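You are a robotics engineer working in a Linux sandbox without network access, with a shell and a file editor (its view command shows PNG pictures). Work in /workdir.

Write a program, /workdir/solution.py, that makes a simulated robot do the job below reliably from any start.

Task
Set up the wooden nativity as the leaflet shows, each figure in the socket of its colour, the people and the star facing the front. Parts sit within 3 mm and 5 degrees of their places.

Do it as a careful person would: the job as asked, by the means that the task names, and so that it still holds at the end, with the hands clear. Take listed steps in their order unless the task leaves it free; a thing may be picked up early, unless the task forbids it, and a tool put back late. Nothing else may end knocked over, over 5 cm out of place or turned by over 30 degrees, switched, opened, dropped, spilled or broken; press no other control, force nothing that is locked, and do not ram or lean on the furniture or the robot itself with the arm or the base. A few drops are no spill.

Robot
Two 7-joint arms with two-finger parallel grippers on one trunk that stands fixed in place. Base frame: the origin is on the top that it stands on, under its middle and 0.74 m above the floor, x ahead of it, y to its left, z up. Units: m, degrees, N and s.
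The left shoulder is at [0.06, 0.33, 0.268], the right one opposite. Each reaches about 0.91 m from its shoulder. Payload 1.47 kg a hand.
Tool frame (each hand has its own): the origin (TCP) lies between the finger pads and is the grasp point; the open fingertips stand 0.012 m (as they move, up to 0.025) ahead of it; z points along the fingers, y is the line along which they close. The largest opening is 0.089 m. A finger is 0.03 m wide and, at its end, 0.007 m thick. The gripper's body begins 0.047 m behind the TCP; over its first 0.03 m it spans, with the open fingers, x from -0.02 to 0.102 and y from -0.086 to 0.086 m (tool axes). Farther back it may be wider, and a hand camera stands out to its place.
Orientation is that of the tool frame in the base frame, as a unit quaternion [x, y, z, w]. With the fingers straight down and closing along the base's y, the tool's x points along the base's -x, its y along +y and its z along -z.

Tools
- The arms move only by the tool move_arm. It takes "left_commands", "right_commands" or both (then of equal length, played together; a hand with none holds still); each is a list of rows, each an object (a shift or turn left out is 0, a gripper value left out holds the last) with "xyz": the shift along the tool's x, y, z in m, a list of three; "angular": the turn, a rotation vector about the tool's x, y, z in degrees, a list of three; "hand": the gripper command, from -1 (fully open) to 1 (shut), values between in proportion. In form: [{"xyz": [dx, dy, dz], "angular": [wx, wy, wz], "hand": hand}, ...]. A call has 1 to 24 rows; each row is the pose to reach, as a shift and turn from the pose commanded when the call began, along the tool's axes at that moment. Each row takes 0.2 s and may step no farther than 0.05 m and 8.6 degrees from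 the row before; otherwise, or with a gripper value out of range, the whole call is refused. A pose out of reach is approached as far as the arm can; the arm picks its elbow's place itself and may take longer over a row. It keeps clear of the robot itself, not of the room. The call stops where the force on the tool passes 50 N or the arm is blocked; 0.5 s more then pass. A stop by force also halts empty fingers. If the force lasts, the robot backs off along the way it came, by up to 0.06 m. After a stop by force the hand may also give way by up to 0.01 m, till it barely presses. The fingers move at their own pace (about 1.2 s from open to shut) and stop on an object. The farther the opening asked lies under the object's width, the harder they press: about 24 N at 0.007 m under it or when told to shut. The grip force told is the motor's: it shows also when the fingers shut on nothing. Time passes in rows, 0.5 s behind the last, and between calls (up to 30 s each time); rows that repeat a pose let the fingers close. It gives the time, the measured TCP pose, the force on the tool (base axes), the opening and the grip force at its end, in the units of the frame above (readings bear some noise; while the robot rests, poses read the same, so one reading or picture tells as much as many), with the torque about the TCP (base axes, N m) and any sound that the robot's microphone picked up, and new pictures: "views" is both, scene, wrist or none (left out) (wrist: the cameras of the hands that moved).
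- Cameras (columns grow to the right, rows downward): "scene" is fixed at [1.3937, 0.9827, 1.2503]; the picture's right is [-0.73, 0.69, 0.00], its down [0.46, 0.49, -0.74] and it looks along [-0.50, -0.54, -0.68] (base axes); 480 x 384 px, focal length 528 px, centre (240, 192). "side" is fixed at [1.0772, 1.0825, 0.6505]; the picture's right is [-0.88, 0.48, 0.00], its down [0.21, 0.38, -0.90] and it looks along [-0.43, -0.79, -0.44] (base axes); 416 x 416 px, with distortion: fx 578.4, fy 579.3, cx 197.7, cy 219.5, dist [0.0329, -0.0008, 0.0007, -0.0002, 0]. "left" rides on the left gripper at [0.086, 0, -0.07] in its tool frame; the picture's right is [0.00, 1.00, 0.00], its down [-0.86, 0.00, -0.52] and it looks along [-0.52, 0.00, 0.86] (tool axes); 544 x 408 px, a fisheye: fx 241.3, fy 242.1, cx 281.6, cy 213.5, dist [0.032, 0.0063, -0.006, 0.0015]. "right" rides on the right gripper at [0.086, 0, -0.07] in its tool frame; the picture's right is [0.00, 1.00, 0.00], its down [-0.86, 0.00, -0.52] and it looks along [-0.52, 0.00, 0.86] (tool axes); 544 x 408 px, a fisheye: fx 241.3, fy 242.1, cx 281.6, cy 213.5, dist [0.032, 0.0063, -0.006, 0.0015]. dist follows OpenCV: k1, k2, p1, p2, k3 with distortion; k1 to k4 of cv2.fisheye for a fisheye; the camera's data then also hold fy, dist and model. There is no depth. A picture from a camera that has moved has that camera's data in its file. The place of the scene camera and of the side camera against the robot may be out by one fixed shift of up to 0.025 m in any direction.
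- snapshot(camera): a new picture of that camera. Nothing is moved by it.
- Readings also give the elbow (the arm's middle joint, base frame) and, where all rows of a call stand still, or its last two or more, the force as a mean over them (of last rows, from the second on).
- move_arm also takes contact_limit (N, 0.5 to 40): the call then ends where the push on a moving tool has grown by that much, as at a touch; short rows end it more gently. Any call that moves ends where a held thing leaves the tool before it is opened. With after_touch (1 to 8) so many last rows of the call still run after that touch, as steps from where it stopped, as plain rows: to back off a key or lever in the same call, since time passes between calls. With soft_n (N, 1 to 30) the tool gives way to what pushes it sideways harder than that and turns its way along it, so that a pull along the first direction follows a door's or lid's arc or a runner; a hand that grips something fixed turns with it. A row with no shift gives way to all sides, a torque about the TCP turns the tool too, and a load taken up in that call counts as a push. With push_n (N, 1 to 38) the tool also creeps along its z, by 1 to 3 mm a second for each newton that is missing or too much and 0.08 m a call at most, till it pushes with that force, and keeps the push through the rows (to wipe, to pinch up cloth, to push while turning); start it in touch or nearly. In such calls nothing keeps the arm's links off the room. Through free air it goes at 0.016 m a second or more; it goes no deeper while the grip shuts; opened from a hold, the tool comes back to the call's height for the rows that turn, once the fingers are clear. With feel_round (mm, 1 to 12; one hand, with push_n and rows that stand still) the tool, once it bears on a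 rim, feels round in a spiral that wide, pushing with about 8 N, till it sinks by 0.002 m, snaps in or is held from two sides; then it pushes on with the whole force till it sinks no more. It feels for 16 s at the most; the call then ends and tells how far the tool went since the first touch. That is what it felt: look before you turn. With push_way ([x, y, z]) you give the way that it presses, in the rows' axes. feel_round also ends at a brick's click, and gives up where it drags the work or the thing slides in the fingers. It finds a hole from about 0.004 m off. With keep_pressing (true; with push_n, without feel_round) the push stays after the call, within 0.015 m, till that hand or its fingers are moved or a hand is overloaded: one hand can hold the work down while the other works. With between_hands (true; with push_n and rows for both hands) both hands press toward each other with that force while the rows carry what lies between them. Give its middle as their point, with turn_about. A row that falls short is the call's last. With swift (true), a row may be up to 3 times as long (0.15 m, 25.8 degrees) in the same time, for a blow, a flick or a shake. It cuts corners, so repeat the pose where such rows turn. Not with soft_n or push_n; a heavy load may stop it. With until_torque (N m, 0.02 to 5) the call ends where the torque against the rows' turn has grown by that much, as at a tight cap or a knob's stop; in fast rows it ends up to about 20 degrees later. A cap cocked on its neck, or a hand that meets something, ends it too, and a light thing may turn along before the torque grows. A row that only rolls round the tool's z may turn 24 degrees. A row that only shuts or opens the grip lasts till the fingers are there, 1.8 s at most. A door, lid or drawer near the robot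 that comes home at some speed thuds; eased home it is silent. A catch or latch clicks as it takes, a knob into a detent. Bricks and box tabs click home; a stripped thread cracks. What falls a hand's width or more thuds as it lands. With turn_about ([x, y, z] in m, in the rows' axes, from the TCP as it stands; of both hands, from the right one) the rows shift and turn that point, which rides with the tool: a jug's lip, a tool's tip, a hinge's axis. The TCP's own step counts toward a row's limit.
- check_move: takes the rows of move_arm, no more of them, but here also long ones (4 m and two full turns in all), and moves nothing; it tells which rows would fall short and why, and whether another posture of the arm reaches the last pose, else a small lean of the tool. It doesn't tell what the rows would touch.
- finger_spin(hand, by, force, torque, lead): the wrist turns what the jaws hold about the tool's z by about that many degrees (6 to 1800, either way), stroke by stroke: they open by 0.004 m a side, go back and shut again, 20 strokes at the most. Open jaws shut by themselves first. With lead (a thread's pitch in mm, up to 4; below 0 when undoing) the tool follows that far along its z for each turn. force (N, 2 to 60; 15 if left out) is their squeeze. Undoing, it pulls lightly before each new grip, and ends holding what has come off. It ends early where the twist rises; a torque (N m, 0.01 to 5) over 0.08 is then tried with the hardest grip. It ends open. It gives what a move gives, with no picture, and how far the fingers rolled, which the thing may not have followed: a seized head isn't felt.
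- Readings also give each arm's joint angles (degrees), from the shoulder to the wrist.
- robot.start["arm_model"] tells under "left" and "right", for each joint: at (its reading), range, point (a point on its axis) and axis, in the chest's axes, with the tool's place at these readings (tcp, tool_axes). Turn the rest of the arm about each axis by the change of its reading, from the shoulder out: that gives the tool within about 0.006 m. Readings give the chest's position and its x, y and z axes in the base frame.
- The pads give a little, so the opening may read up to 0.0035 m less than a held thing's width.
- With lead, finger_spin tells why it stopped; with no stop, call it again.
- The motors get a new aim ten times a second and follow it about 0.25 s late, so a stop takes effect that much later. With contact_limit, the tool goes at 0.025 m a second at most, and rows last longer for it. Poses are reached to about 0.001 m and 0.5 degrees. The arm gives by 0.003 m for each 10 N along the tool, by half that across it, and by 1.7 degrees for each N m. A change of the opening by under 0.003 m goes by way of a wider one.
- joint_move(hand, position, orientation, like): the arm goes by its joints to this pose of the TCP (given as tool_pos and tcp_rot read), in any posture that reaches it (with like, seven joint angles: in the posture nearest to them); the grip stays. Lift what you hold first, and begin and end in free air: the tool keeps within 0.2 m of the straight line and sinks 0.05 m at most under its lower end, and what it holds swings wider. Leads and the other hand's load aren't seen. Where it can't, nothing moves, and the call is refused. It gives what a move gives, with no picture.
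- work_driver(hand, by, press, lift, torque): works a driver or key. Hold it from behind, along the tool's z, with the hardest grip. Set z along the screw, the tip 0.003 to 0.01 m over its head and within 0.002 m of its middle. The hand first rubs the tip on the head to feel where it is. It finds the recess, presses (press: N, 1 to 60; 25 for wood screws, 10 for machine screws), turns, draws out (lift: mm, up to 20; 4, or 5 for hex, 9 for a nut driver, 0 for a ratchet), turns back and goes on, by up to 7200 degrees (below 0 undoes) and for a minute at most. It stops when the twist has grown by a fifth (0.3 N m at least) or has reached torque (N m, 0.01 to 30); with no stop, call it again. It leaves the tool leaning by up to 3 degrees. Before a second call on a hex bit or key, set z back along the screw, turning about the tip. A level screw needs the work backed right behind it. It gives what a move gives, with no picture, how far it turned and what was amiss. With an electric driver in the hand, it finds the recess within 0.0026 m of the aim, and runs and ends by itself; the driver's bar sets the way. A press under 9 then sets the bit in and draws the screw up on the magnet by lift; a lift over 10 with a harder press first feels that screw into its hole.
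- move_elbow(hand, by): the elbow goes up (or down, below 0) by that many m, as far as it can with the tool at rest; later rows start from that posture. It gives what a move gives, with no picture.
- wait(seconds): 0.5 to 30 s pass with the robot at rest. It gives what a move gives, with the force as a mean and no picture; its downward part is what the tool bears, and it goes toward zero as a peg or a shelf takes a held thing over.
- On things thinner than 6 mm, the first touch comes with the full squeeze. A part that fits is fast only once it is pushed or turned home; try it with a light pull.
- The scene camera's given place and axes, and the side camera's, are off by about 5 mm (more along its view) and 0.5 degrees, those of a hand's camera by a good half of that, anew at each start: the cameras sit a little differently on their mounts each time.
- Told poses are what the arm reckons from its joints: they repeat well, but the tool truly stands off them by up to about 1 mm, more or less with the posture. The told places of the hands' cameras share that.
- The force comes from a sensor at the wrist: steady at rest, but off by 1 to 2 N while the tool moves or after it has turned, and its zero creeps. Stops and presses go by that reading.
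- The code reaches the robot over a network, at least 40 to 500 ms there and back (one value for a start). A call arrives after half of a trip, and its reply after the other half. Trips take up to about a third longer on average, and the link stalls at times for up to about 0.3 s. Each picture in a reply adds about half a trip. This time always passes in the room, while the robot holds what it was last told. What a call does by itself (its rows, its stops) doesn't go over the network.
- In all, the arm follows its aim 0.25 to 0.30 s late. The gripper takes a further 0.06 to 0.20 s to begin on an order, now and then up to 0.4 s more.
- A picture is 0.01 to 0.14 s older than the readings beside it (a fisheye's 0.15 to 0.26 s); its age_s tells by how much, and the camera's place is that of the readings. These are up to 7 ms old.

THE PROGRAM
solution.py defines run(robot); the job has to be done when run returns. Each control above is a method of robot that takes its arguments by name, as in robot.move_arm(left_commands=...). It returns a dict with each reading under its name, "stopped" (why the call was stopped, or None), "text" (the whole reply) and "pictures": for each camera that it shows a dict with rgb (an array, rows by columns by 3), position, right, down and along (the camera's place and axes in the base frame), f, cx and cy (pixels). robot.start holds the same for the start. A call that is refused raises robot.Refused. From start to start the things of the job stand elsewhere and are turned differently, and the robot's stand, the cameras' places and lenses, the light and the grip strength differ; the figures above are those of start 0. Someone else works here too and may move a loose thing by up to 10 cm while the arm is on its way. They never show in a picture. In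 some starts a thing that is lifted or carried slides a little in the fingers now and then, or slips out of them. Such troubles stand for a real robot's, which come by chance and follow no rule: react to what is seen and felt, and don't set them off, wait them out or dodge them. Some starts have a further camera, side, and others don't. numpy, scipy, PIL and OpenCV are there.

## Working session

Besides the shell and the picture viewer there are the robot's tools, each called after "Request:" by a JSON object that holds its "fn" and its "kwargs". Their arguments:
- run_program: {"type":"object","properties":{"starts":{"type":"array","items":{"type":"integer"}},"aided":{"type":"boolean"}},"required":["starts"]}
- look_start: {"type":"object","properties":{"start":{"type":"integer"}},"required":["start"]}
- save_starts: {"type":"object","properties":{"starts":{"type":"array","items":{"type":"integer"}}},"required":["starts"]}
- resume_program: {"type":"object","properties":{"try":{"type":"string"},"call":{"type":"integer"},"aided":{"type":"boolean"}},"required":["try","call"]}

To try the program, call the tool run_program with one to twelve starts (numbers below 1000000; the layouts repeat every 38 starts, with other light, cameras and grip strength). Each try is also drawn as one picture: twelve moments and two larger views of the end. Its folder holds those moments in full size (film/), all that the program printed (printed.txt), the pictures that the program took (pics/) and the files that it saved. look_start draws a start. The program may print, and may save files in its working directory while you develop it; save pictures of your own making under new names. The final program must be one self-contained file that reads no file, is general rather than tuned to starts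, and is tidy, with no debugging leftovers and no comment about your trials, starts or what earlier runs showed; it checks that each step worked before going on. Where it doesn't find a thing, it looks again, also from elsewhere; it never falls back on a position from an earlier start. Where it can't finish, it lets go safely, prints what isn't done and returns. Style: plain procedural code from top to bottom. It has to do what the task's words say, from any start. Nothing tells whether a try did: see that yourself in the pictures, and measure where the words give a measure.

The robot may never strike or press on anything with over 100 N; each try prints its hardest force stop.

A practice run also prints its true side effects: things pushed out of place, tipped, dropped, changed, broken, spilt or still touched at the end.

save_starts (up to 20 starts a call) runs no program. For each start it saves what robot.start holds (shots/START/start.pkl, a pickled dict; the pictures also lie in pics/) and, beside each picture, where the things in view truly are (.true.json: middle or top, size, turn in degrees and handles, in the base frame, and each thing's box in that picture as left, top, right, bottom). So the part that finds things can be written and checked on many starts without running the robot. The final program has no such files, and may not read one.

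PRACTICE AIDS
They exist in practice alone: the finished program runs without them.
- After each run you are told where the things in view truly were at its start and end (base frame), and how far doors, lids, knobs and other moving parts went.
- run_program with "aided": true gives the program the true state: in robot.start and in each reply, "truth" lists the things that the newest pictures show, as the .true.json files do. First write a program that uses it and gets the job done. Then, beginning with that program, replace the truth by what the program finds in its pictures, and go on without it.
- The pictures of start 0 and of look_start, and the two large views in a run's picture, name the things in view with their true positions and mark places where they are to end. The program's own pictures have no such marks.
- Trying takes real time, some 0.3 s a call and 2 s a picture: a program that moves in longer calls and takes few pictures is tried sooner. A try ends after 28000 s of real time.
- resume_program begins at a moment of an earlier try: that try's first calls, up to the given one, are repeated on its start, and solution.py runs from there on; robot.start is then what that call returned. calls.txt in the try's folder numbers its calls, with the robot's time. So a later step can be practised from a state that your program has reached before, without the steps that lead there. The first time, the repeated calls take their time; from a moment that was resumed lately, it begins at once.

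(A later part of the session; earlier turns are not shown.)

```bash
cd /workdir && cat src/40_find.py
```

```text
# ---------------------------------------------------------------- finding things

def in_the_way(job, thing):
    """The known things, as (shape, pose), that can hide this one."""
    return [(other.shape, other.pose) for other in job.things.values()
            if other is not thing and other.pose is not None]


def depth_picture(view, others):
    """For each pixel: the distance to the known thing that it shows, and that thing's number."""
    depths = np.where(view.clear, 2000, 0).astype(np.float32)
    owners = np.full(depths.shape, -1, np.int8)
    for number, (shape, pose) in enumerate(others):
        points = moved(pose, shape.skin.points)
        pixels = project(view, points)
        seen = look_up(view.clear, pixels)
        is_slab = shape.high[2] < 30 and shape.radius > 150
        if seen.any() and not is_slab:
            distances = np.linalg.norm(points[seen] - view.pose[:3, 3], axis=1)
            spots = np.full(depths.shape, 2000, np.float32)
            np.minimum.at(spots, nearest_pixels(spots, pixels[seen]), distances)
            spread = np.sqrt(shape.skin.area / len(points)) * view.focal[0] / np.median(distances)
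            spots = cv2.erode(spots, np.ones((2 * round(0.7 * spread) + 1,) * 2))
            owners[spots < depths] = number
            depths = np.minimum(depths, spots)
    return depths, owners


def colour_clues(shape, view, others):
    """A view with the odds for each of a shape's paints, as against the ground and the known things."""
    shares, used = paint_shares(), np.unique(shape.skin.paints)
    grounds = [number for number in map(PAINTS.index, GROUNDS) if number not in used]
    anything, likes = shares.mean(0)[view.tints] + 1e-6, shares[grounds][:, view.tints]
    nearby = [cv2.blur(share, (61, 61)) + 0.01 for share in likes / (likes.sum(0) + anything)]
    wanted = (0.8 * shares[used] + 0.15 * shares[used].mean(0))[:, view.tints]
    odds = np.log(0.25 + wanted / ((likes * nearby).sum(0) + 0.6 * anything))
    depths, owners = depth_picture(view, others)
    width = int(90 * view.focal[0] / view.pose[2, 3])
    for paint, picture in zip(used, odds):
        if shape.radius < 92:
            picture -= np.maximum(cv2.blur(picture, (width, width)) + 0.5, 0)
        explained = np.array([paint in other.skin.paints for other, _ in others] + [False])[owners]
        picture[explained & (picture > 0)] = 0
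    return Record(view=view, odds=odds, depths=depths, lines=view.lines * (owners < 0))


def colour_score(shape, poses, clues, count):
    """For each pose: how strongly the colours speak for the shape there, and how many pixels it covers."""
    skin, turns = shape.skin, poses[:, :3, :3].swapaxes(1, 2)
    points, normals = skin.points[:count] @ turns + poses[:, None, :3, 3], skin.normals[:count] @ turns
    paints, score, covered = np.unique(skin.paints, return_inverse=True)[1][:count], 0, 0
    for clue in clues:
        rays, pixels = clue.view.pose[:3, 3] - points, nearest_pixels(clue.depths, project(clue.view, points))
        distances = np.sqrt(np.einsum("ijk,ijk->ij", rays, rays))
        areas = np.maximum(np.einsum("ijk,ijk->ij", rays, normals), 0) / distances ** 3
        areas *= (distances < clue.depths[pixels] - 4) * (clue.view.focal[0] ** 2 * skin.area / len(paints))
        score = score + (areas * clue.odds[(paints, *pixels)]).sum(1)
        covered = covered + areas.sum(1)
    return score, covered


def line_score(shape, poses, clues, count):
    """For each pose: how well the lines in the pictures run along the shape's sharp and painted edges."""
    edges, turns = shape.edges, poses[:, :3, :3].swapaxes(1, 2)
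    run = np.cumsum(edges.lengths * (edges.sharp | edges.flat))
    chosen = np.searchsorted(run, (np.arange(count) + 0.5) * run[-1] / count)
    points, ways = edges.points[chosen] @ turns + poses[:, None, :3, 3], edges.ways[chosen] @ turns
    normals, score = [shape.normals[faces] @ turns for faces in edges.faces[chosen].T], 0
    for clue in clues:
        front, back = (np.einsum("ijk,ijk->ij", clue.view.pose[:3, 3] - points, sides) > 0 for sides in normals)
        pixels = project(clue.view, points)
        along = (project(clue.view, points + ways) - pixels) @ (1, 1j) + 1e-6
        lines = (look_up(clue.lines, pixels) * along.conj() / along).real
        score += (lines * abs(along) * (front | back)).sum(1) * run[-1] / count
    return score


def rests(thing, fallen):
    """The ways in which a thing can rest on a level surface, its middle over the origin."""
    attitudes = [np.eye(4)]
    if fallen:
        rolls = range(0, 360, 30 if thing.kind in PEOPLE else 90)
        attitudes += [np.eye(4), turn(x=180)] + [turn(x=90) @ turn(z=roll) for roll in rolls]
    return np.array([shift(*-moved(attitude, thing.shape.middle)[:2],
                           -moved(attitude, thing.shape.solid)[..., 2].min()) @ attitude
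                     for attitude in attitudes])


def likely_poses(job, thing, clues, area, fallen):
    """A few poses in an area that the pictures speak for.

    A guess is (x, y, yaw, way of resting, level).  Guesses begin with one point of the skin at a
    spot where the views agree on its paint, and the best of them are bred for some rounds.
    """
    shape, random, room = thing.shape, job.random, surroundings(job, thing)
    attitudes = rests(thing, fallen)

    def as_poses(guesses):
        poses = np.tile(np.eye(4), (len(guesses), 1, 1))
        poses[:, :3, :3] = Rotation.from_rotvec(guesses[:, 2:3] * UP, degrees=True).as_matrix()
        poses[:, :3, 3] = np.c_[guesses[:, :2], levels(guesses)]
        return poses @ attitudes[guesses[:, 3].astype(int)]

    def levels(guesses):
        return np.where(guesses[:, 4] > 0.5, thing.level, ground(room, guesses[:, :3] * (1, 1, 0), rim=0))

    def scores(guesses, samples, with_lines):
        batches = np.array_split(as_poses(guesses), len(guesses) * samples // 15000 + 1)
        return np.concatenate([colour_score(shape, poses, clues, samples)[0]
                               + (3 * line_score(shape, poses, clues, samples) if with_lines else 0)
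                               for poses in batches])

    x0, x1, y0, y1 = area
    count = int((x1 - x0) * (y1 - y0) / 6) + 20000
    guesses = random.uniform((x0, y0, 0, 0, 0), (x1, y1, 0, len(attitudes), 1), (count, 5))
    anchors = random.integers(0, len(shape.skin.points), count)
    heights = np.array([moved(attitude, shape.skin.points)[:, 2] for attitude in attitudes])
    spots = np.c_[guesses[:, :2], levels(guesses) + heights[guesses[:, 3].astype(int), anchors]]
    paints, heat = np.unique(shape.skin.paints, return_inverse=True)[1][anchors], np.zeros(count)
    for clue in clues:
        pixels = nearest_pixels(clue.depths, project(clue.view, spots))
        in_front = np.linalg.norm(spots - clue.view.pose[:3, 3], axis=1) < clue.depths[pixels] - 4
        heat += clue.odds[(paints, *pixels)] * in_front
    hottest = np.argsort(-heat)[:count // 12]
    cells = np.c_[spots[hottest] // (shape.radius / 8), paints[hottest]]
    hottest = np.repeat(hottest[np.sort(np.unique(cells, axis=0, return_index=True)[1])[:500]], 15)
    guesses = guesses[hottest]
    guesses[:, 2] = random.uniform(-180, 180, len(guesses))
    poses = as_poses(guesses)
    placed = (poses[:, :2, :3] @ shape.skin.points[anchors[hottest], :, None])[..., 0] + poses[:, :2, 3]
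    guesses[:, :2] += spots[hottest, :2] - placed

    step, detail = min(shape.radius / 3, 9 + shape.radius / 20), 1 + int(shape.radius / 70)
    for samples, kept, scatter in ((25, 70, 1), (50, 25, 0.6), (80, 14, 0.35), (120, 9, 0.2), (200, 7, 0.1), (300, 5, 0)):
        guesses, best = guesses[np.argsort(-scores(guesses, samples * detail, scatter < 1))], []
        while len(guesses) and len(best) < kept:
            best.append(guesses[0])
            off = guesses - guesses[0]
            guesses = guesses[(np.hypot(off[:, 0], off[:, 1]) > step) | (abs((off[:, 2] + 180) % 360 - 180) > 50)
                              | (guesses[:, 3] // 1 != guesses[0, 3] // 1)]
        children = np.repeat(best, 24, axis=0)
        children[:, :3] += random.normal(0, scatter, (len(children), 3)) * (0.7 * step, 0.7 * step, 25 / detail)
        children[::5, 2] += 180
        children[::3, 4] = random.random(len(children[::3]))
        guesses = np.r_[best, children]
    return as_poses(np.array(best))


def turn_to_marks(thing, pose, views, others):
    """Turn a thing about its axis to where its painted marks show; also tell how plainly they do."""
    shape, edges = thing.shape, thing.shape.edges
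    points, faces = edges.points[edges.flat], edges.faces[edges.flat, 0]
    outward = np.cross(edges.ways[edges.flat], shape.normals[faces])
    outward *= np.sign(((points - shape.corners[faces].mean(1)) * outward).sum(1))[:, None]
    expected = unit(np.log(LIT[edges.paints[edges.flat, 0]] / LIT[edges.paints[edges.flat, 1]]))
    yaws = np.arange(0, 360, 2 if thing.kind in PEOPLE else 180)
    poses = np.array([pose @ turn(z=yaw) for yaw in yaws])
    turns, scores = poses[:, :3, :3].swapaxes(1, 2), np.zeros(len(poses))
    inner, outer = ((points + aside * outward) @ turns + pose[:3, 3] for aside in (-1.1, 1.6))
    for view in views:
        rays, pixels = view.pose[:3, 3] - inner, project(view, inner)
        distances = np.linalg.norm(rays, axis=2)
        weights = np.maximum((rays * (shape.normals[faces] @ turns)).sum(2) / distances - 0.2, 0)
        weights *= (distances < look_up(depth_picture(view, others)[0], pixels)) * (view.focal[0] / distances) ** 2
        contrast = np.log((sample(view.light, pixels) + 0.005) / (sample(view.light, project(view, outer)) + 0.005))
        scores += (weights * (np.tanh(2 * (contrast * expected).sum(2)) - 0.2)) @ edges.lengths[edges.flat]
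    best = scores.argmax()
    return poses[best], scores[best] - scores[abs((yaws - yaws[best] + 180) % 360 - 180) > 35].max()


def refit(job, thing, pose, views, reaches=(5, 3), seated=False):
    """Fit a thing that stands or lies somewhere; plain tells how surely the views show its front."""
    others, plain = in_the_way(job, thing), np.inf
    nearest = min(gap(view.pose, pose)[0] for view in views)
    views = [view for view in views if gap(view.pose, pose)[0] < max(1.6 * nearest, 380) + thing.shape.radius]
    play = (0.5, 0.5, 1.5, 1, 1, 8) if seated else (3, 3, 0, 0, 0, 8) if tilt(pose) < 1.5 else (3, 3, 0.2, 3, 3, 8)
    found = fit(thing.shape, pose, views, play, others, reaches=reaches)
    if thing.kind in MARKED:
        turned, plain = turn_to_marks(thing, found.pose, views, others)
        found = fit(thing.shape, turned, views, play, others, reaches=(3,))
    found.plain = plain
    return found


def search(job, thing, views, area=TABLE, fallen=False):
    """Look for a thing in some views: the best fit, or None."""
    shape, room = thing.shape, surroundings(job, thing)
    clues = [colour_clues(shape, view, in_the_way(job, thing)) for view in views]

    def judged(pose):
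        found = refit(job, thing, pose, views, (8, 5, 3) if shape.radius > 150 else (5, 3))
        (score,), (covered,) = colour_score(shape, found.pose[None], clues, 1500)
        found.colour = score / (covered + 30)
        found.sound = (room.tree.query(moved(found.pose, shape.cloud))[0] < 4).mean() < 0.25 or thing.kind == "baby"
        found.merit = score + 8 * (found.support - 0.25) * found.count - 1e6 * (not found.sound)
        return found

    fits = [judged(pose) for pose in likely_poses(job, thing, clues, area, fallen)]
    pose = max(fits, key=lambda found: found.merit).pose
    about = shift(*moved(pose, shape.middle))
    ray = sum(unit(view.pose[:3, 3] - pose[:3, 3]) / gap(view.pose, pose)[0] ** 3 for view in views)
    foot = moved(pose, shape.solid)[..., 2].min()
    fits += [judged(shift(*ray / ray[2] * (level - foot)) @ pose)
             for level in (thing.level, float(ground(room, about[:3, 3], rim=0)))]
    fits.append(judged(about @ turn(z=180) @ inverse(about) @ pose))
    best = max(fits, key=lambda found: found.merit)
    job.last = best  #D
    note(job, "search", thing.name, best.pose[:3, 3], heading(best.pose[:3, 0]), tilt(best.pose), "sup", best.support, best.count, "col", best.colour, "plain", best.plain)  #D
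    return best if best.sound and best.support > 0.4 and best.colour > 0.3 - best.support and best.count > 60 else None


def search_leaflet(shape, left_views, right_views):
    """Find the leaflet, which the arms have to clear: the slope on whose print both hands agree."""
    for view in left_views + right_views:
        shade, clear = np.log(view.light.sum(2) + 0.01), view.clear.astype(np.float32)
        fine, coarse = (gaussian_filter(shade * clear, blur) / (gaussian_filter(clear, blur) + 1e-6)
                        for blur in (2.5, 8))
        view.pattern = np.tanh(6 * (fine - coarse)) * clear
    sheet = moved(turn(x=-LEAFLET_LEAN), np.mgrid[-440:441:10, :1, 20:270:10].T[:, 0])

    def agreement(x, yaw):
        pose = shift(x) @ turn(z=yaw)
        left, right = (np.mean([sample(view.pattern, project(view, moved(pose, sheet))) for view in views], 0)
                       for views in (left_views, right_views))
        along = np.convolve((left * right).mean(0), np.ones(42) / 42, "same")
        return along.max(), pose @ shift(sheet[0, along.argmax(), 0])

    score, pose = max((agreement(x, yaw) for x in range(140, 460, 5) for yaw in range(44, 137, 2)),
                      key=lambda guess: guess[0])
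    fits = [fit(shape, pose @ shift(aside), left_views + right_views, (6, 1, 0, 0, 0, 1), frame=pose)
            for aside in range(-42, 43, 7)]
    search_leaflet.info = score, pose, [f.support for f in fits]  #D
    return max(fits, key=lambda found: found.support).pose if score > 0.06 else None
```

```bash
cd /workdir && cat src/50_arm.py src/60_look.py
```

```text
# ---------------------------------------------------------------- the arms

def make_arm(start, hand):
    """An arm's chain of joints, from the model that the robot gives at the start."""
    model, chest = start["arm_model"][hand], shift(*np.array(start["chest position"]) * 1000)
    chest[:3, :3] = np.transpose(start["chest axes"])
    points = moved(chest, np.array(model["point"]) * 1000)
    axes = unit(np.array(model["axis"]) @ chest[:3, :3].T)
    twists = np.zeros((7, 4, 4))
    twists[:, :3, :3] = np.cross(np.eye(3), axes[:, None])
    twists[:, :3, 3] = np.cross(points, axes)
    return Record(hand=hand, points=points, axes=axes, twists=twists, zero=np.array(model["at"]),
                  zero_tool=told_tool(start, hand), limits=np.transpose(model["range"]),
                  mount=np.eye(4), load=None, grip=None, parked=False)


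def told_tool(reply, hand):
    pose = shift(*np.array(reply[hand + "_tool_pos"]) * 1000)
    pose[:3, :3] = Rotation.from_quat(reply[hand + "_tcp_rot"]).as_matrix()
    return pose


def take_readings(job, reply):
    """Note a reply's readings, and tell why the call stopped, if it did."""
    for hand, arm in job.arms.items():
        arm.tool, arm.joints = told_tool(reply, hand), np.array(reply[hand + "_joint angles"])
        arm.opening = reply[hand + "_grip_width"] * 1000
        arm.force = np.array(reply[hand + "_wrist_force"])  #D
        if arm.load:
            arm.load.pose = arm.tool @ inverse(arm.grip.pose)
    job.time = reply["time"]  #D
    return reply["stopped"]


def arm_frames(arm, postures):
    """For each posture: the tool's pose, a point on each joint's axis, and these axes."""
    angles = np.radians(np.atleast_2d(postures) - arm.zero)[..., None, None]
    steps = np.eye(4) + np.sin(angles) * arm.twists + (1 - np.cos(angles)) * (arm.twists @ arm.twists)
    frames = np.stack(list(itertools.accumulate(steps.swapaxes(0, 1), np.matmul)), 1)
    points = (frames[..., :3, :3] @ arm.points[..., None])[..., 0] + frames[..., :3, 3]
    return frames[:, -1] @ arm.zero_tool, points, (frames[..., :3, :3] @ arm.axes[..., None])[..., 0]


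def solve_postures(arm, goal, seeds, swivel=1.0):
    """The postures that reach a pose from these seeds, well inside the joints' ranges.

    With a small swivel the third joint, which swings the elbow sideways, stays near its seed.
    """
    postures, ease = np.array(np.atleast_2d(seeds), float), np.array([1, 1, swivel, 1, 1, 1, 1])
    for _ in range(30):
        tools, points, axes = arm_frames(arm, postures)
        turns = Rotation.from_matrix(goal[:3, :3] @ tools[:, :3, :3].swapaxes(1, 2)).as_rotvec()
        misses = np.c_[goal[:3, 3] - tools[:, :3, 3], 300 * turns]
        if abs(misses).max() < 0.5:
            break
        slopes = np.dstack([np.cross(axes, tools[:, None, :3, 3] - points), 300 * axes]) * ease[:, None]
        pulls = np.linalg.solve(slopes.swapaxes(1, 2) @ slopes + 100 * np.eye(6), misses[..., None])
        steps = np.degrees(slopes @ pulls)[..., 0] * ease
        postures += steps / np.maximum(abs(steps).max(1, keepdims=True) / 30, 1)
    postures = (postures + 180) % 360 - 180
    good = (abs(misses).max(1) < 1) & (joint_margin(arm, postures) > 4)
    return postures[good]


def joint_margin(arm, postures):
    """How far the joints are from their stops, and the elbow from being stretched."""
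    stops = np.minimum(postures - arm.limits[0], arm.limits[1] - postures).min(-1)
    return np.minimum(stops, postures[..., 3] - STRETCHED)


def stretch(arm, tools):
    """How far from the shoulder the wrist has to be, at the least, for these poses of the tool."""
    spans = arm.points[1] - tools[..., :3, 3] + 265 * tools[..., :3, 2]
    along = (spans * tools[..., :3, 2]).sum(-1)
    return np.hypot(along, np.sqrt((spans ** 2).sum(-1) - along ** 2) - 76)


def best_posture(arm, goals, room):
    """An easy posture for the first of some poses from which the arm goes through them all, or None."""
    swing = heading(goals[0][:3, 3] - arm.points[0]) * np.sign(arm.axes[0, 2])
    seeds = [(swing, 20, swivel, 95, wrist, 65, 0) for swivel in (0, -30, 30, -60, 60)
             for wrist in ((0,) if goals[0][2, 2] < -0.8 else (0, -90, 90))]
    postures = solve_postures(arm, goals[0], seeds, swivel=0.05)
    strain = abs(postures[:, 2]) + 0.2 * abs(postures[:, 4]) - 3 * np.minimum(joint_margin(arm, postures), 20)
    for posture in postures[np.argsort(strain)]:
        path = [posture]
        for goal in goals[1:]:
            path += list(solve_postures(arm, goal, path[-1]))
        if len(path) == len(goals) and abs(path - posture).max() < 70 and arm_clearance(arm, path, room) > 8:
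            return posture
    return None


# ---------------------------------------------------------------- keeping clear

def arm_balls(arm, postures):
    """Middles and radii of balls that hold the arm's links, from the upper arm to the wrist."""
    tools, points, _ = arm_frames(arm, postures)
    wrist = [tools[:, :3, 3] - back * tools[:, :3, 2] for back in (265, 160)]
    links = [(points[:, 1], points[:, 3], (0.35, 0.5, 0.65, 0.8, 1), 68),
             (points[:, 3], points[:, 4], (0.2, 0.4, 0.55, 0.7, 0.85, 1), 58), (*wrist, (0, 0.3, 0.7, 1), 48)]
    balls = [(a + share * (b - a), radius) for a, b, shares, radius in links for share in shares]
    return np.stack([middle for middle, _ in balls], 1), np.array([radius for _, radius in balls])


def surroundings(job, without=None):
    """What the robot has to keep clear of: points on the things, and the slabs that they stand on."""
    things = [thing for thing in job.things.values() if thing.pose is not None and thing is not without]
    cloud = np.concatenate([moved(thing.pose, thing.shape.cloud) for thing in things
                            if thing.name not in ("plinth", "rack")] + [np.zeros((1, 3))])
    slabs = [(inverse(thing.pose), thing.pose[2, 3], slab)
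             for thing in things for slab in SLABS.get(thing.name, ())]
    return Record(cloud=cloud, tree=cKDTree(cloud), slabs=slabs)


def ground(room, points, rim=4):
    """The height of the table, or of the slab that lies on it, under each point."""
    heights = np.zeros(np.shape(points)[:-1])
    for back, level, (x0, x1, y0, y1, top) in room.slabs:
        x, y, _ = np.moveaxis(moved(back, points), -1, 0)
        over = (x > x0 - rim) & (x < x1 + rim) & (y > y0 - rim) & (y < y1 + rim)
        heights = np.maximum(heights, (top + level) * over)
    return heights


def arm_clearance(arm, postures, room):
    middles, radii = arm_balls(arm, postures)
    return (np.minimum(room.tree.query(middles)[0], middles[..., 2] - ground(room, middles)) - radii).min()


def box_clearance(pose, boxes, room):
    """How far boxes, given in the axes of a pose, are from the things and from the ground."""
    middles, halves = boxes
    points = moved(inverse(pose), room.cloud)
    near = ((points > (middles - halves).min(0) - 30) & (points < (middles + halves).max(0) + 30)).all(1)
    excess = abs(points[near, None] - middles) - halves
    apart = np.linalg.norm(np.maximum(excess, 0), axis=2) + np.minimum(excess.max(2), 0)
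    corners = moved(pose, middles[:, None] + halves[:, None] * CORNERS)
    return apart.min(initial=30), (corners[..., 2] - ground(room, corners)).min()


def load_box(shape):
    return shape.middle[None], (shape.high - shape.middle)[None]


def swing_clearances(job, arm, first, last, room):
    """The clearance of the arm, its hand and its load, all along a move by the joints."""
    postures = np.linspace(first, last, 2 + int(abs(last - first) @ (1, 1, 0.7, 0.7, 0.5, 0.5, 0.2) / 3))
    others, radii = arm_balls(job.arms[OTHER[arm.hand]], job.arms[OTHER[arm.hand]].joints)
    others, radii = np.r_[others[0], [moved(job.arms[OTHER[arm.hand]].tool, (20, 0, -60))]], np.r_[radii, 100]
    clearances = []
    for posture, tool in zip(postures, arm_frames(arm, postures)[0]):
        gaps = [*box_clearance(tool, hand_boxes(arm.opening), room), arm_clearance(arm, posture, room) + 12,
                (np.linalg.norm(others - moved(tool, (20, 0, -60)), axis=1) - radii).min() - 100]
        if arm.load:
            gaps += box_clearance(tool @ inverse(arm.grip.pose), load_box(arm.load.shape), room)
        clearances.append(min(gaps))
    return np.array(clearances)


# ---------------------------------------------------------------- moving

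def row_to(arm, goal, opening=None):
    step = inverse(arm.tool) @ goal
    row = {"xyz": (step[:3, 3] / 1000).tolist(), "angular": turn_between(np.eye(4), step).tolist()}
    if opening is not None:
        row["hand"] = float(np.clip(1 - 2 * opening / WIDEST, -1, 1))
    return row


def between(first, second, share):
    pose = turn(*share * turn_between(first, second)) @ first
    pose[:3, 3] = first[:3, 3] + share * (second[:3, 3] - first[:3, 3])
    return pose


def glide(job, arm, goals, pace=30.0, opening=None, rest=0, **limits):
    """Move in straight lines through some poses, pace mm a row; tell why it stopped, if it did."""
    path = [arm.tool]
    for goal in goals:
        first, (distance, angle) = path[-1], gap(path[-1], goal)
        count = int(max(distance / pace, angle / min(pace, 7))) + 1
        path += [between(first, goal, (i + 1) / count) for i in range(count)]
    path = path[1:] + path[-1:] * rest
    for first in range(0, len(path), 24):
        rows = [row_to(arm, pose, opening) for pose in path[first:first + 24]]
        stopped = take_readings(job, job.robot.move_arm(**{arm.hand + "_commands": rows}, **limits))
        if stopped or gap(arm.tool, path[first:first + 24][-1])[0] > 8:
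            note(job, "  glide stopped", str(stopped)[:90], arm.force)  #D
            return stopped or "fell short"
    return None


def set_fingers(job, arm, opening):
    rows = [row_to(arm, arm.tool, opening)]
    take_readings(job, job.robot.move_arm(**{arm.hand + "_commands": rows}))


def settle_at(job, arm, goal):
    """Go to a nearby pose, and take out what the arm misses it by."""
    for _ in range(4):
        distance, angle = gap(arm.tool, goal)
        if (distance < 0.17 and angle < 0.15) or glide(job, arm, [goal], pace=10, rest=1):
            return


def raised_posture(arm, posture, height):
    """A posture with the tool as in this one but higher up, and drawn in where the reach needs it."""
    tool = arm_frames(arm, posture)[0][0]
    inward = unit((arm.points[0] - tool[:3, 3]) * (1, 1, 0))
    for drawn in (0, 40, 80, 130):
        goal = shift(*drawn * inward[:2], max(height - tool[2, 3], 0)) @ tool
        for found in solve_postures(arm, goal, posture, swivel=0.05):
            return found
    return posture


def find_route(job, arm, goals):
    """Postures that lead, over whatever stands in the way, to the first of some poses; or None."""
    room = surroundings(job, arm.load)
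    posture = best_posture(arm, goals, room)
    if posture is None:
        return None
    routes = [[]]
    for height in (150, 210, 280, 350):
        start, end = (raised_posture(arm, ends, height) for ends in (arm.joints, posture))
        routes += [[start], [end], [start, end]]
    routes += [[start, np.r_[UPRIGHT[:6], posture[6]], end]]
    best, best_spare = None, -10
    for route in routes:
        stops = [arm.joints] + route + [posture]
        gaps = np.concatenate([swing_clearances(job, arm, a, b, room) for a, b in zip(stops, stops[1:])])
        ramp = 3.0 * np.arange(len(gaps)) - 4
        spare = (gaps - np.minimum(22, np.minimum(gaps[0] + ramp, max(gaps[-1], 8) + ramp[::-1]))).min()
        if spare > best_spare and gaps.min() > min(gaps[0] - 2, 2):
            best, best_spare = stops[1:], spare
        if best_spare >= 0:
            break
    job.spare = best_spare  #D
    return best


def travel(job, arm, goals, route=None):
    """Go through free air to the first of some poses, in a posture that suits them all."""
    route = route or find_route(job, arm, goals)
    if route is None:
        raise RuntimeError("no way is free")
    arm.parked = False
    for stop in route:
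        tool = goals[0] if stop is route[-1] else arm_frames(arm, stop)[0][0]
        if stop is route[-1] or min(abs(stop - arm.joints).max(), abs(stop - route[-1]).max()) > 1:
            reply = job.robot.joint_move(
                hand=arm.hand, position=(tool[:3, 3] / 1000).tolist(), like=stop.tolist(),
                orientation=Rotation.from_matrix(tool[:3, :3]).as_quat().tolist())
            note(job, "  travel", arm.hand, tool[:3, 3].round(), stop.round(), round(abs(reply[arm.hand + "_joint angles"] - stop).max()), round(reply["time"] - job.time, 1), round(job.spare))  #D
            if take_readings(job, reply):
                raise RuntimeError("the arm was stopped: " + reply["stopped"])


def make_way(job, arm):
    """Take the other arm aside, unless it holds something."""
    other = job.arms[OTHER[arm.hand]]
    if not other.parked and not other.load:
        travel(job, other, [tool_pose((370, 470 * SIDE[other.hand], 290), 25 * SIDE[other.hand])])
        other.parked = True


# ---------------------------------------------------------------- looking

def look(job, arm):
    return make_view(job.robot.snapshot(camera=arm.hand)["pictures"][arm.hand], arm.mount, arm.opening)


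def look_from(job, arm, poses):
    """Views from those of some poses that the arm can get to."""
    views = []
    for pose in poses:
        route = find_route(job, arm, [pose])
        if route:
            travel(job, arm, [pose], route)
            views.append(look(job, arm))
    return views


def look_at(job, point, side, distance=160):
    """A view of a point, with a free hand, from as near to this side of it as can be done."""
    options = []
    for swing, (lean, dip), farther in itertools.product(
            (0, -20, 20, -45, 45, -75, 75, -120, 120), ((0, 0), (-20, 0), (20, 6), (35, 6)), (0, 50, 120)):
        tool = tool_pose(point, side + swing, lean)
        tool = tool @ shift(*-moved(CAMERA @ turn(x=-dip), (0, 0, distance + farther)))
        cost = abs(swing) / 15 + farther / 50
        options += [(cost + effort(arm, tool) + 1.5 * arm.parked, arm, tool)
                    for arm in job.arms.values() if not arm.load]
    room = surroundings(job)
    for cost, arm, tool in sorted(options, key=lambda option: option[0]):
        if (cost < np.inf and min(box_clearance(tool, hand_boxes(arm.opening), room)) > 14
                and best_posture(arm, [tool], room) is not None):
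            make_way(job, arm)
            for view in look_from(job, arm, [tool]):
                return view
    raise RuntimeError("there is nowhere to look from")


def survey_views(job, arm):
    """Views of all of the table on one arm's side."""
    side = SIDE[arm.hand]
    return look_from(job, arm, [tool_pose((x, y * side, z), yaw * side) for x, y, z, yaw in (
        (570, 190, 200, -20), (600, 340, 180, 0), (540, 470, 200, 25), (430, 320, 200, 0), (380, 470, 200, 90))])


def add_thing(job, name, kind, level):
    job.things[name] = Record(name=name, kind=kind, shape=job.shapes[kind], level=level, pose=None)
    return job.things[name]


def update(job, thing, pose):
    """Note where a thing is now; what stands on the plinth goes along with it."""
    if thing.kind == "plinth" and thing.pose is not None:
        for part in job.parts:
            if part.pose is not None and on_plinth(job, part.pose) and not is_held(job, part):
                part.pose = pose @ inverse(thing.pose) @ part.pose
    thing.pose = pose


def is_held(job, thing):
    return any(arm.load is thing for arm in job.arms.values())


def on_plinth(job, pose):
    x, y, _ = moved(inverse(job.things["plinth"].pose), pose[:3, 3])
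    return abs(x) < 160 and abs(y) < 95


def survey(job):
    """Find the plinth and the leaflet, set both cameras right on the plinth, and find the parts."""
    plinth, leaflet = add_thing(job, "plinth", "plinth", 0), add_thing(job, "leaflet", "leaflet", 0)
    high = {hand: [] for hand in HANDS}
    for inward in (0, 70, -60):
        for hand, arm in job.arms.items():
            high[hand] += look_from(job, arm, [tool_pose((540, (300 - inward) * SIDE[hand], 260), 0), tool_pose(
                (510, (240 - inward) * SIDE[hand], 240), 35 * SIDE[hand], -18)])
        leaflet.pose = search_leaflet(leaflet.shape, high["left"], high["right"])
        note(job, "leaflet", leaflet.pose is not None and (leaflet.pose[:3, 3], heading(leaflet.pose[:3, 0])), search_leaflet.info[0])  #D
        found = search(job, plinth, high["left"] + high["right"])
        plinth.pose = found and found.pose
        if plinth.pose is not None and leaflet.pose is not None:
            break
    else:
        raise RuntimeError("the plinth or the leaflet is not to be seen")

    views = []
    for hand in ("right", "left"):
        arm, side = job.arms[hand], SIDE[hand]
        make_way(job, arm)
        near = look_from(job, arm, [
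            tool_pose(plinth.pose[:3, 3] + (x, y * side, z), yaw * side, lean) for x, y, z, yaw, lean in (
                (-10, 40, 200, 90, 10), (30, 60, 130, 45, -20), (10, 0, 170, 0, 0), (0, -10, 150, -90, 0))])
        if calibrate(arm, plinth, near, in_the_way(job, plinth)) < 2:
            raise RuntimeError("the plinth is not to be seen well")
        note(job, "mount", hand, arm.rest[2], np.array(arm.rest[1]), abs(arm.rest[0]).max(1))  #D
        high[hand][0].pose = high[hand][0].told @ arm.mount
        views += high[hand][:1] + survey_views(job, arm)

    for part in sorted(job.parts, key=lambda part: FIND_ORDER.index(part.kind)):
        found = search(job, part, views)
        part.pose = found and found.pose
        if part.kind == "roof" and found:
            add_thing(job, "rack", "rack", 0).pose = shift(z=-part.pose[2, 3]) @ part.pose


def see_plinth(job, view):
    """Find the plinth exactly, as this view shows it."""
    plinth = job.things["plinth"]
    for _ in range(2):
        level = shift(*plinth.pose[:2, 3]) @ turn(z=heading(plinth.pose[:3, 0]))
        found = fit(plinth.shape, level, [view], (2, 2, 0.8, 0.25, 0.25, 1), in_the_way(job, plinth),
                    reaches=(8, 4, 2))
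        note(job, "  plinth", found.change, found.support, round(found.count))  #D
        if found.support > 0.45:
            return update(job, plinth, found.pose)
        found = search(job, plinth, [view], around(plinth.pose, 260))
        if found:
            update(job, plinth, found.pose)
    raise RuntimeError("the plinth is not to be seen")


def around(pose, distance):
    return pose[0, 3] - distance, pose[0, 3] + distance, pose[1, 3] - distance, pose[1, 3] + distance


def places(job, part):
    """The poses in which a part is where the leaflet shows it."""
    plinth = job.things["plinth"].pose
    under = [job.things[name].pose[:3, 3] - moved(plinth, job.things[name].place) for name in part.under]
    place = shift(*np.mean(under or [np.zeros(3)], axis=0)[:2]) @ plinth @ shift(*part.place)
    return [place @ turn(z=yaw) for yaw in range(0, 360, LOOKS_THE_SAME_AFTER.get(part.kind, 360))]


def off_its_place(job, part):
    """How far a part is from its place, and how far it is turned against it."""
    distance, angle = min((gap(part.pose, place) for place in places(job, part)), key=lambda off: off[1])
    return distance, tilt(part.pose) if part.kind == "post" else angle


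def see_again(job, part, views):
    """Fit a part where it is believed to be; None if it isn't there."""
    found = refit(job, part, part.pose, views, seated=off_its_place(job, part)[0] < 3)
    note(job, "  see", part.name, found.pose[:3, 3] - part.pose[:3, 3], turn_between(part.pose, found.pose), "sup", found.support, round(found.count), "plain", found.plain)  #D
    return found if found.support > 0.45 and found.count > 30 else None


def hunt(job, part):
    """Find a part that isn't where it was, standing or fallen: first near by, then anywhere."""
    views, found = [], None
    if part.pose is not None:
        point = part.pose[:3, 3] * (1, 1, 0) + 20 * UP
        for sides in ((-55, 55), (0, 130, -130)):
            if not found:
                views += [look_at(job, point, side, 260) for side in sides]
                found = search(job, part, views, around(part.pose, 150 + part.shape.radius), fallen=True)
    for arm in job.arms.values():
        if not found:
            make_way(job, arm)
            views += survey_views(job, arm)
            found = search(job, part, views, fallen=True)
    part.pose = found and found.pose
    if not found:
        raise RuntimeError("it is not to be seen")


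def locate(job, part):
    """Look closely at a part, till it is sure where it is and which way it faces."""
    views, swings = [], iter((120, -120, 60, -60, 180, 30))
    if part.pose is None:
        hunt(job, part)
    for _ in range(6):
        middle = moved(part.pose, part.shape.middle)
        front = heading(-part.pose[:3, 1]) if part.kind in MARKED or on_plinth(job, part.pose) else 0
        if any(faces(view, middle, front) for view in views):
            front += next(swings)
        views.append(look_at(job, middle, front, max(160, 2 * part.shape.radius)))
        if on_plinth(job, part.pose):
            see_plinth(job, views[-1])
        found = see_again(job, part, views)
        if not found:
            hunt(job, part)
            views = []
            continue
        part.pose = found.pose
        if found.plain > 8 or (len(views) > 2 and found.plain > 3):
            return
    raise RuntimeError("it is not clear how it stands")


def faces(view, point, side):
    return unit((view.pose[:3, 3] - point) * (1, 1, 0)) @ bearing(side) > 0.9
```

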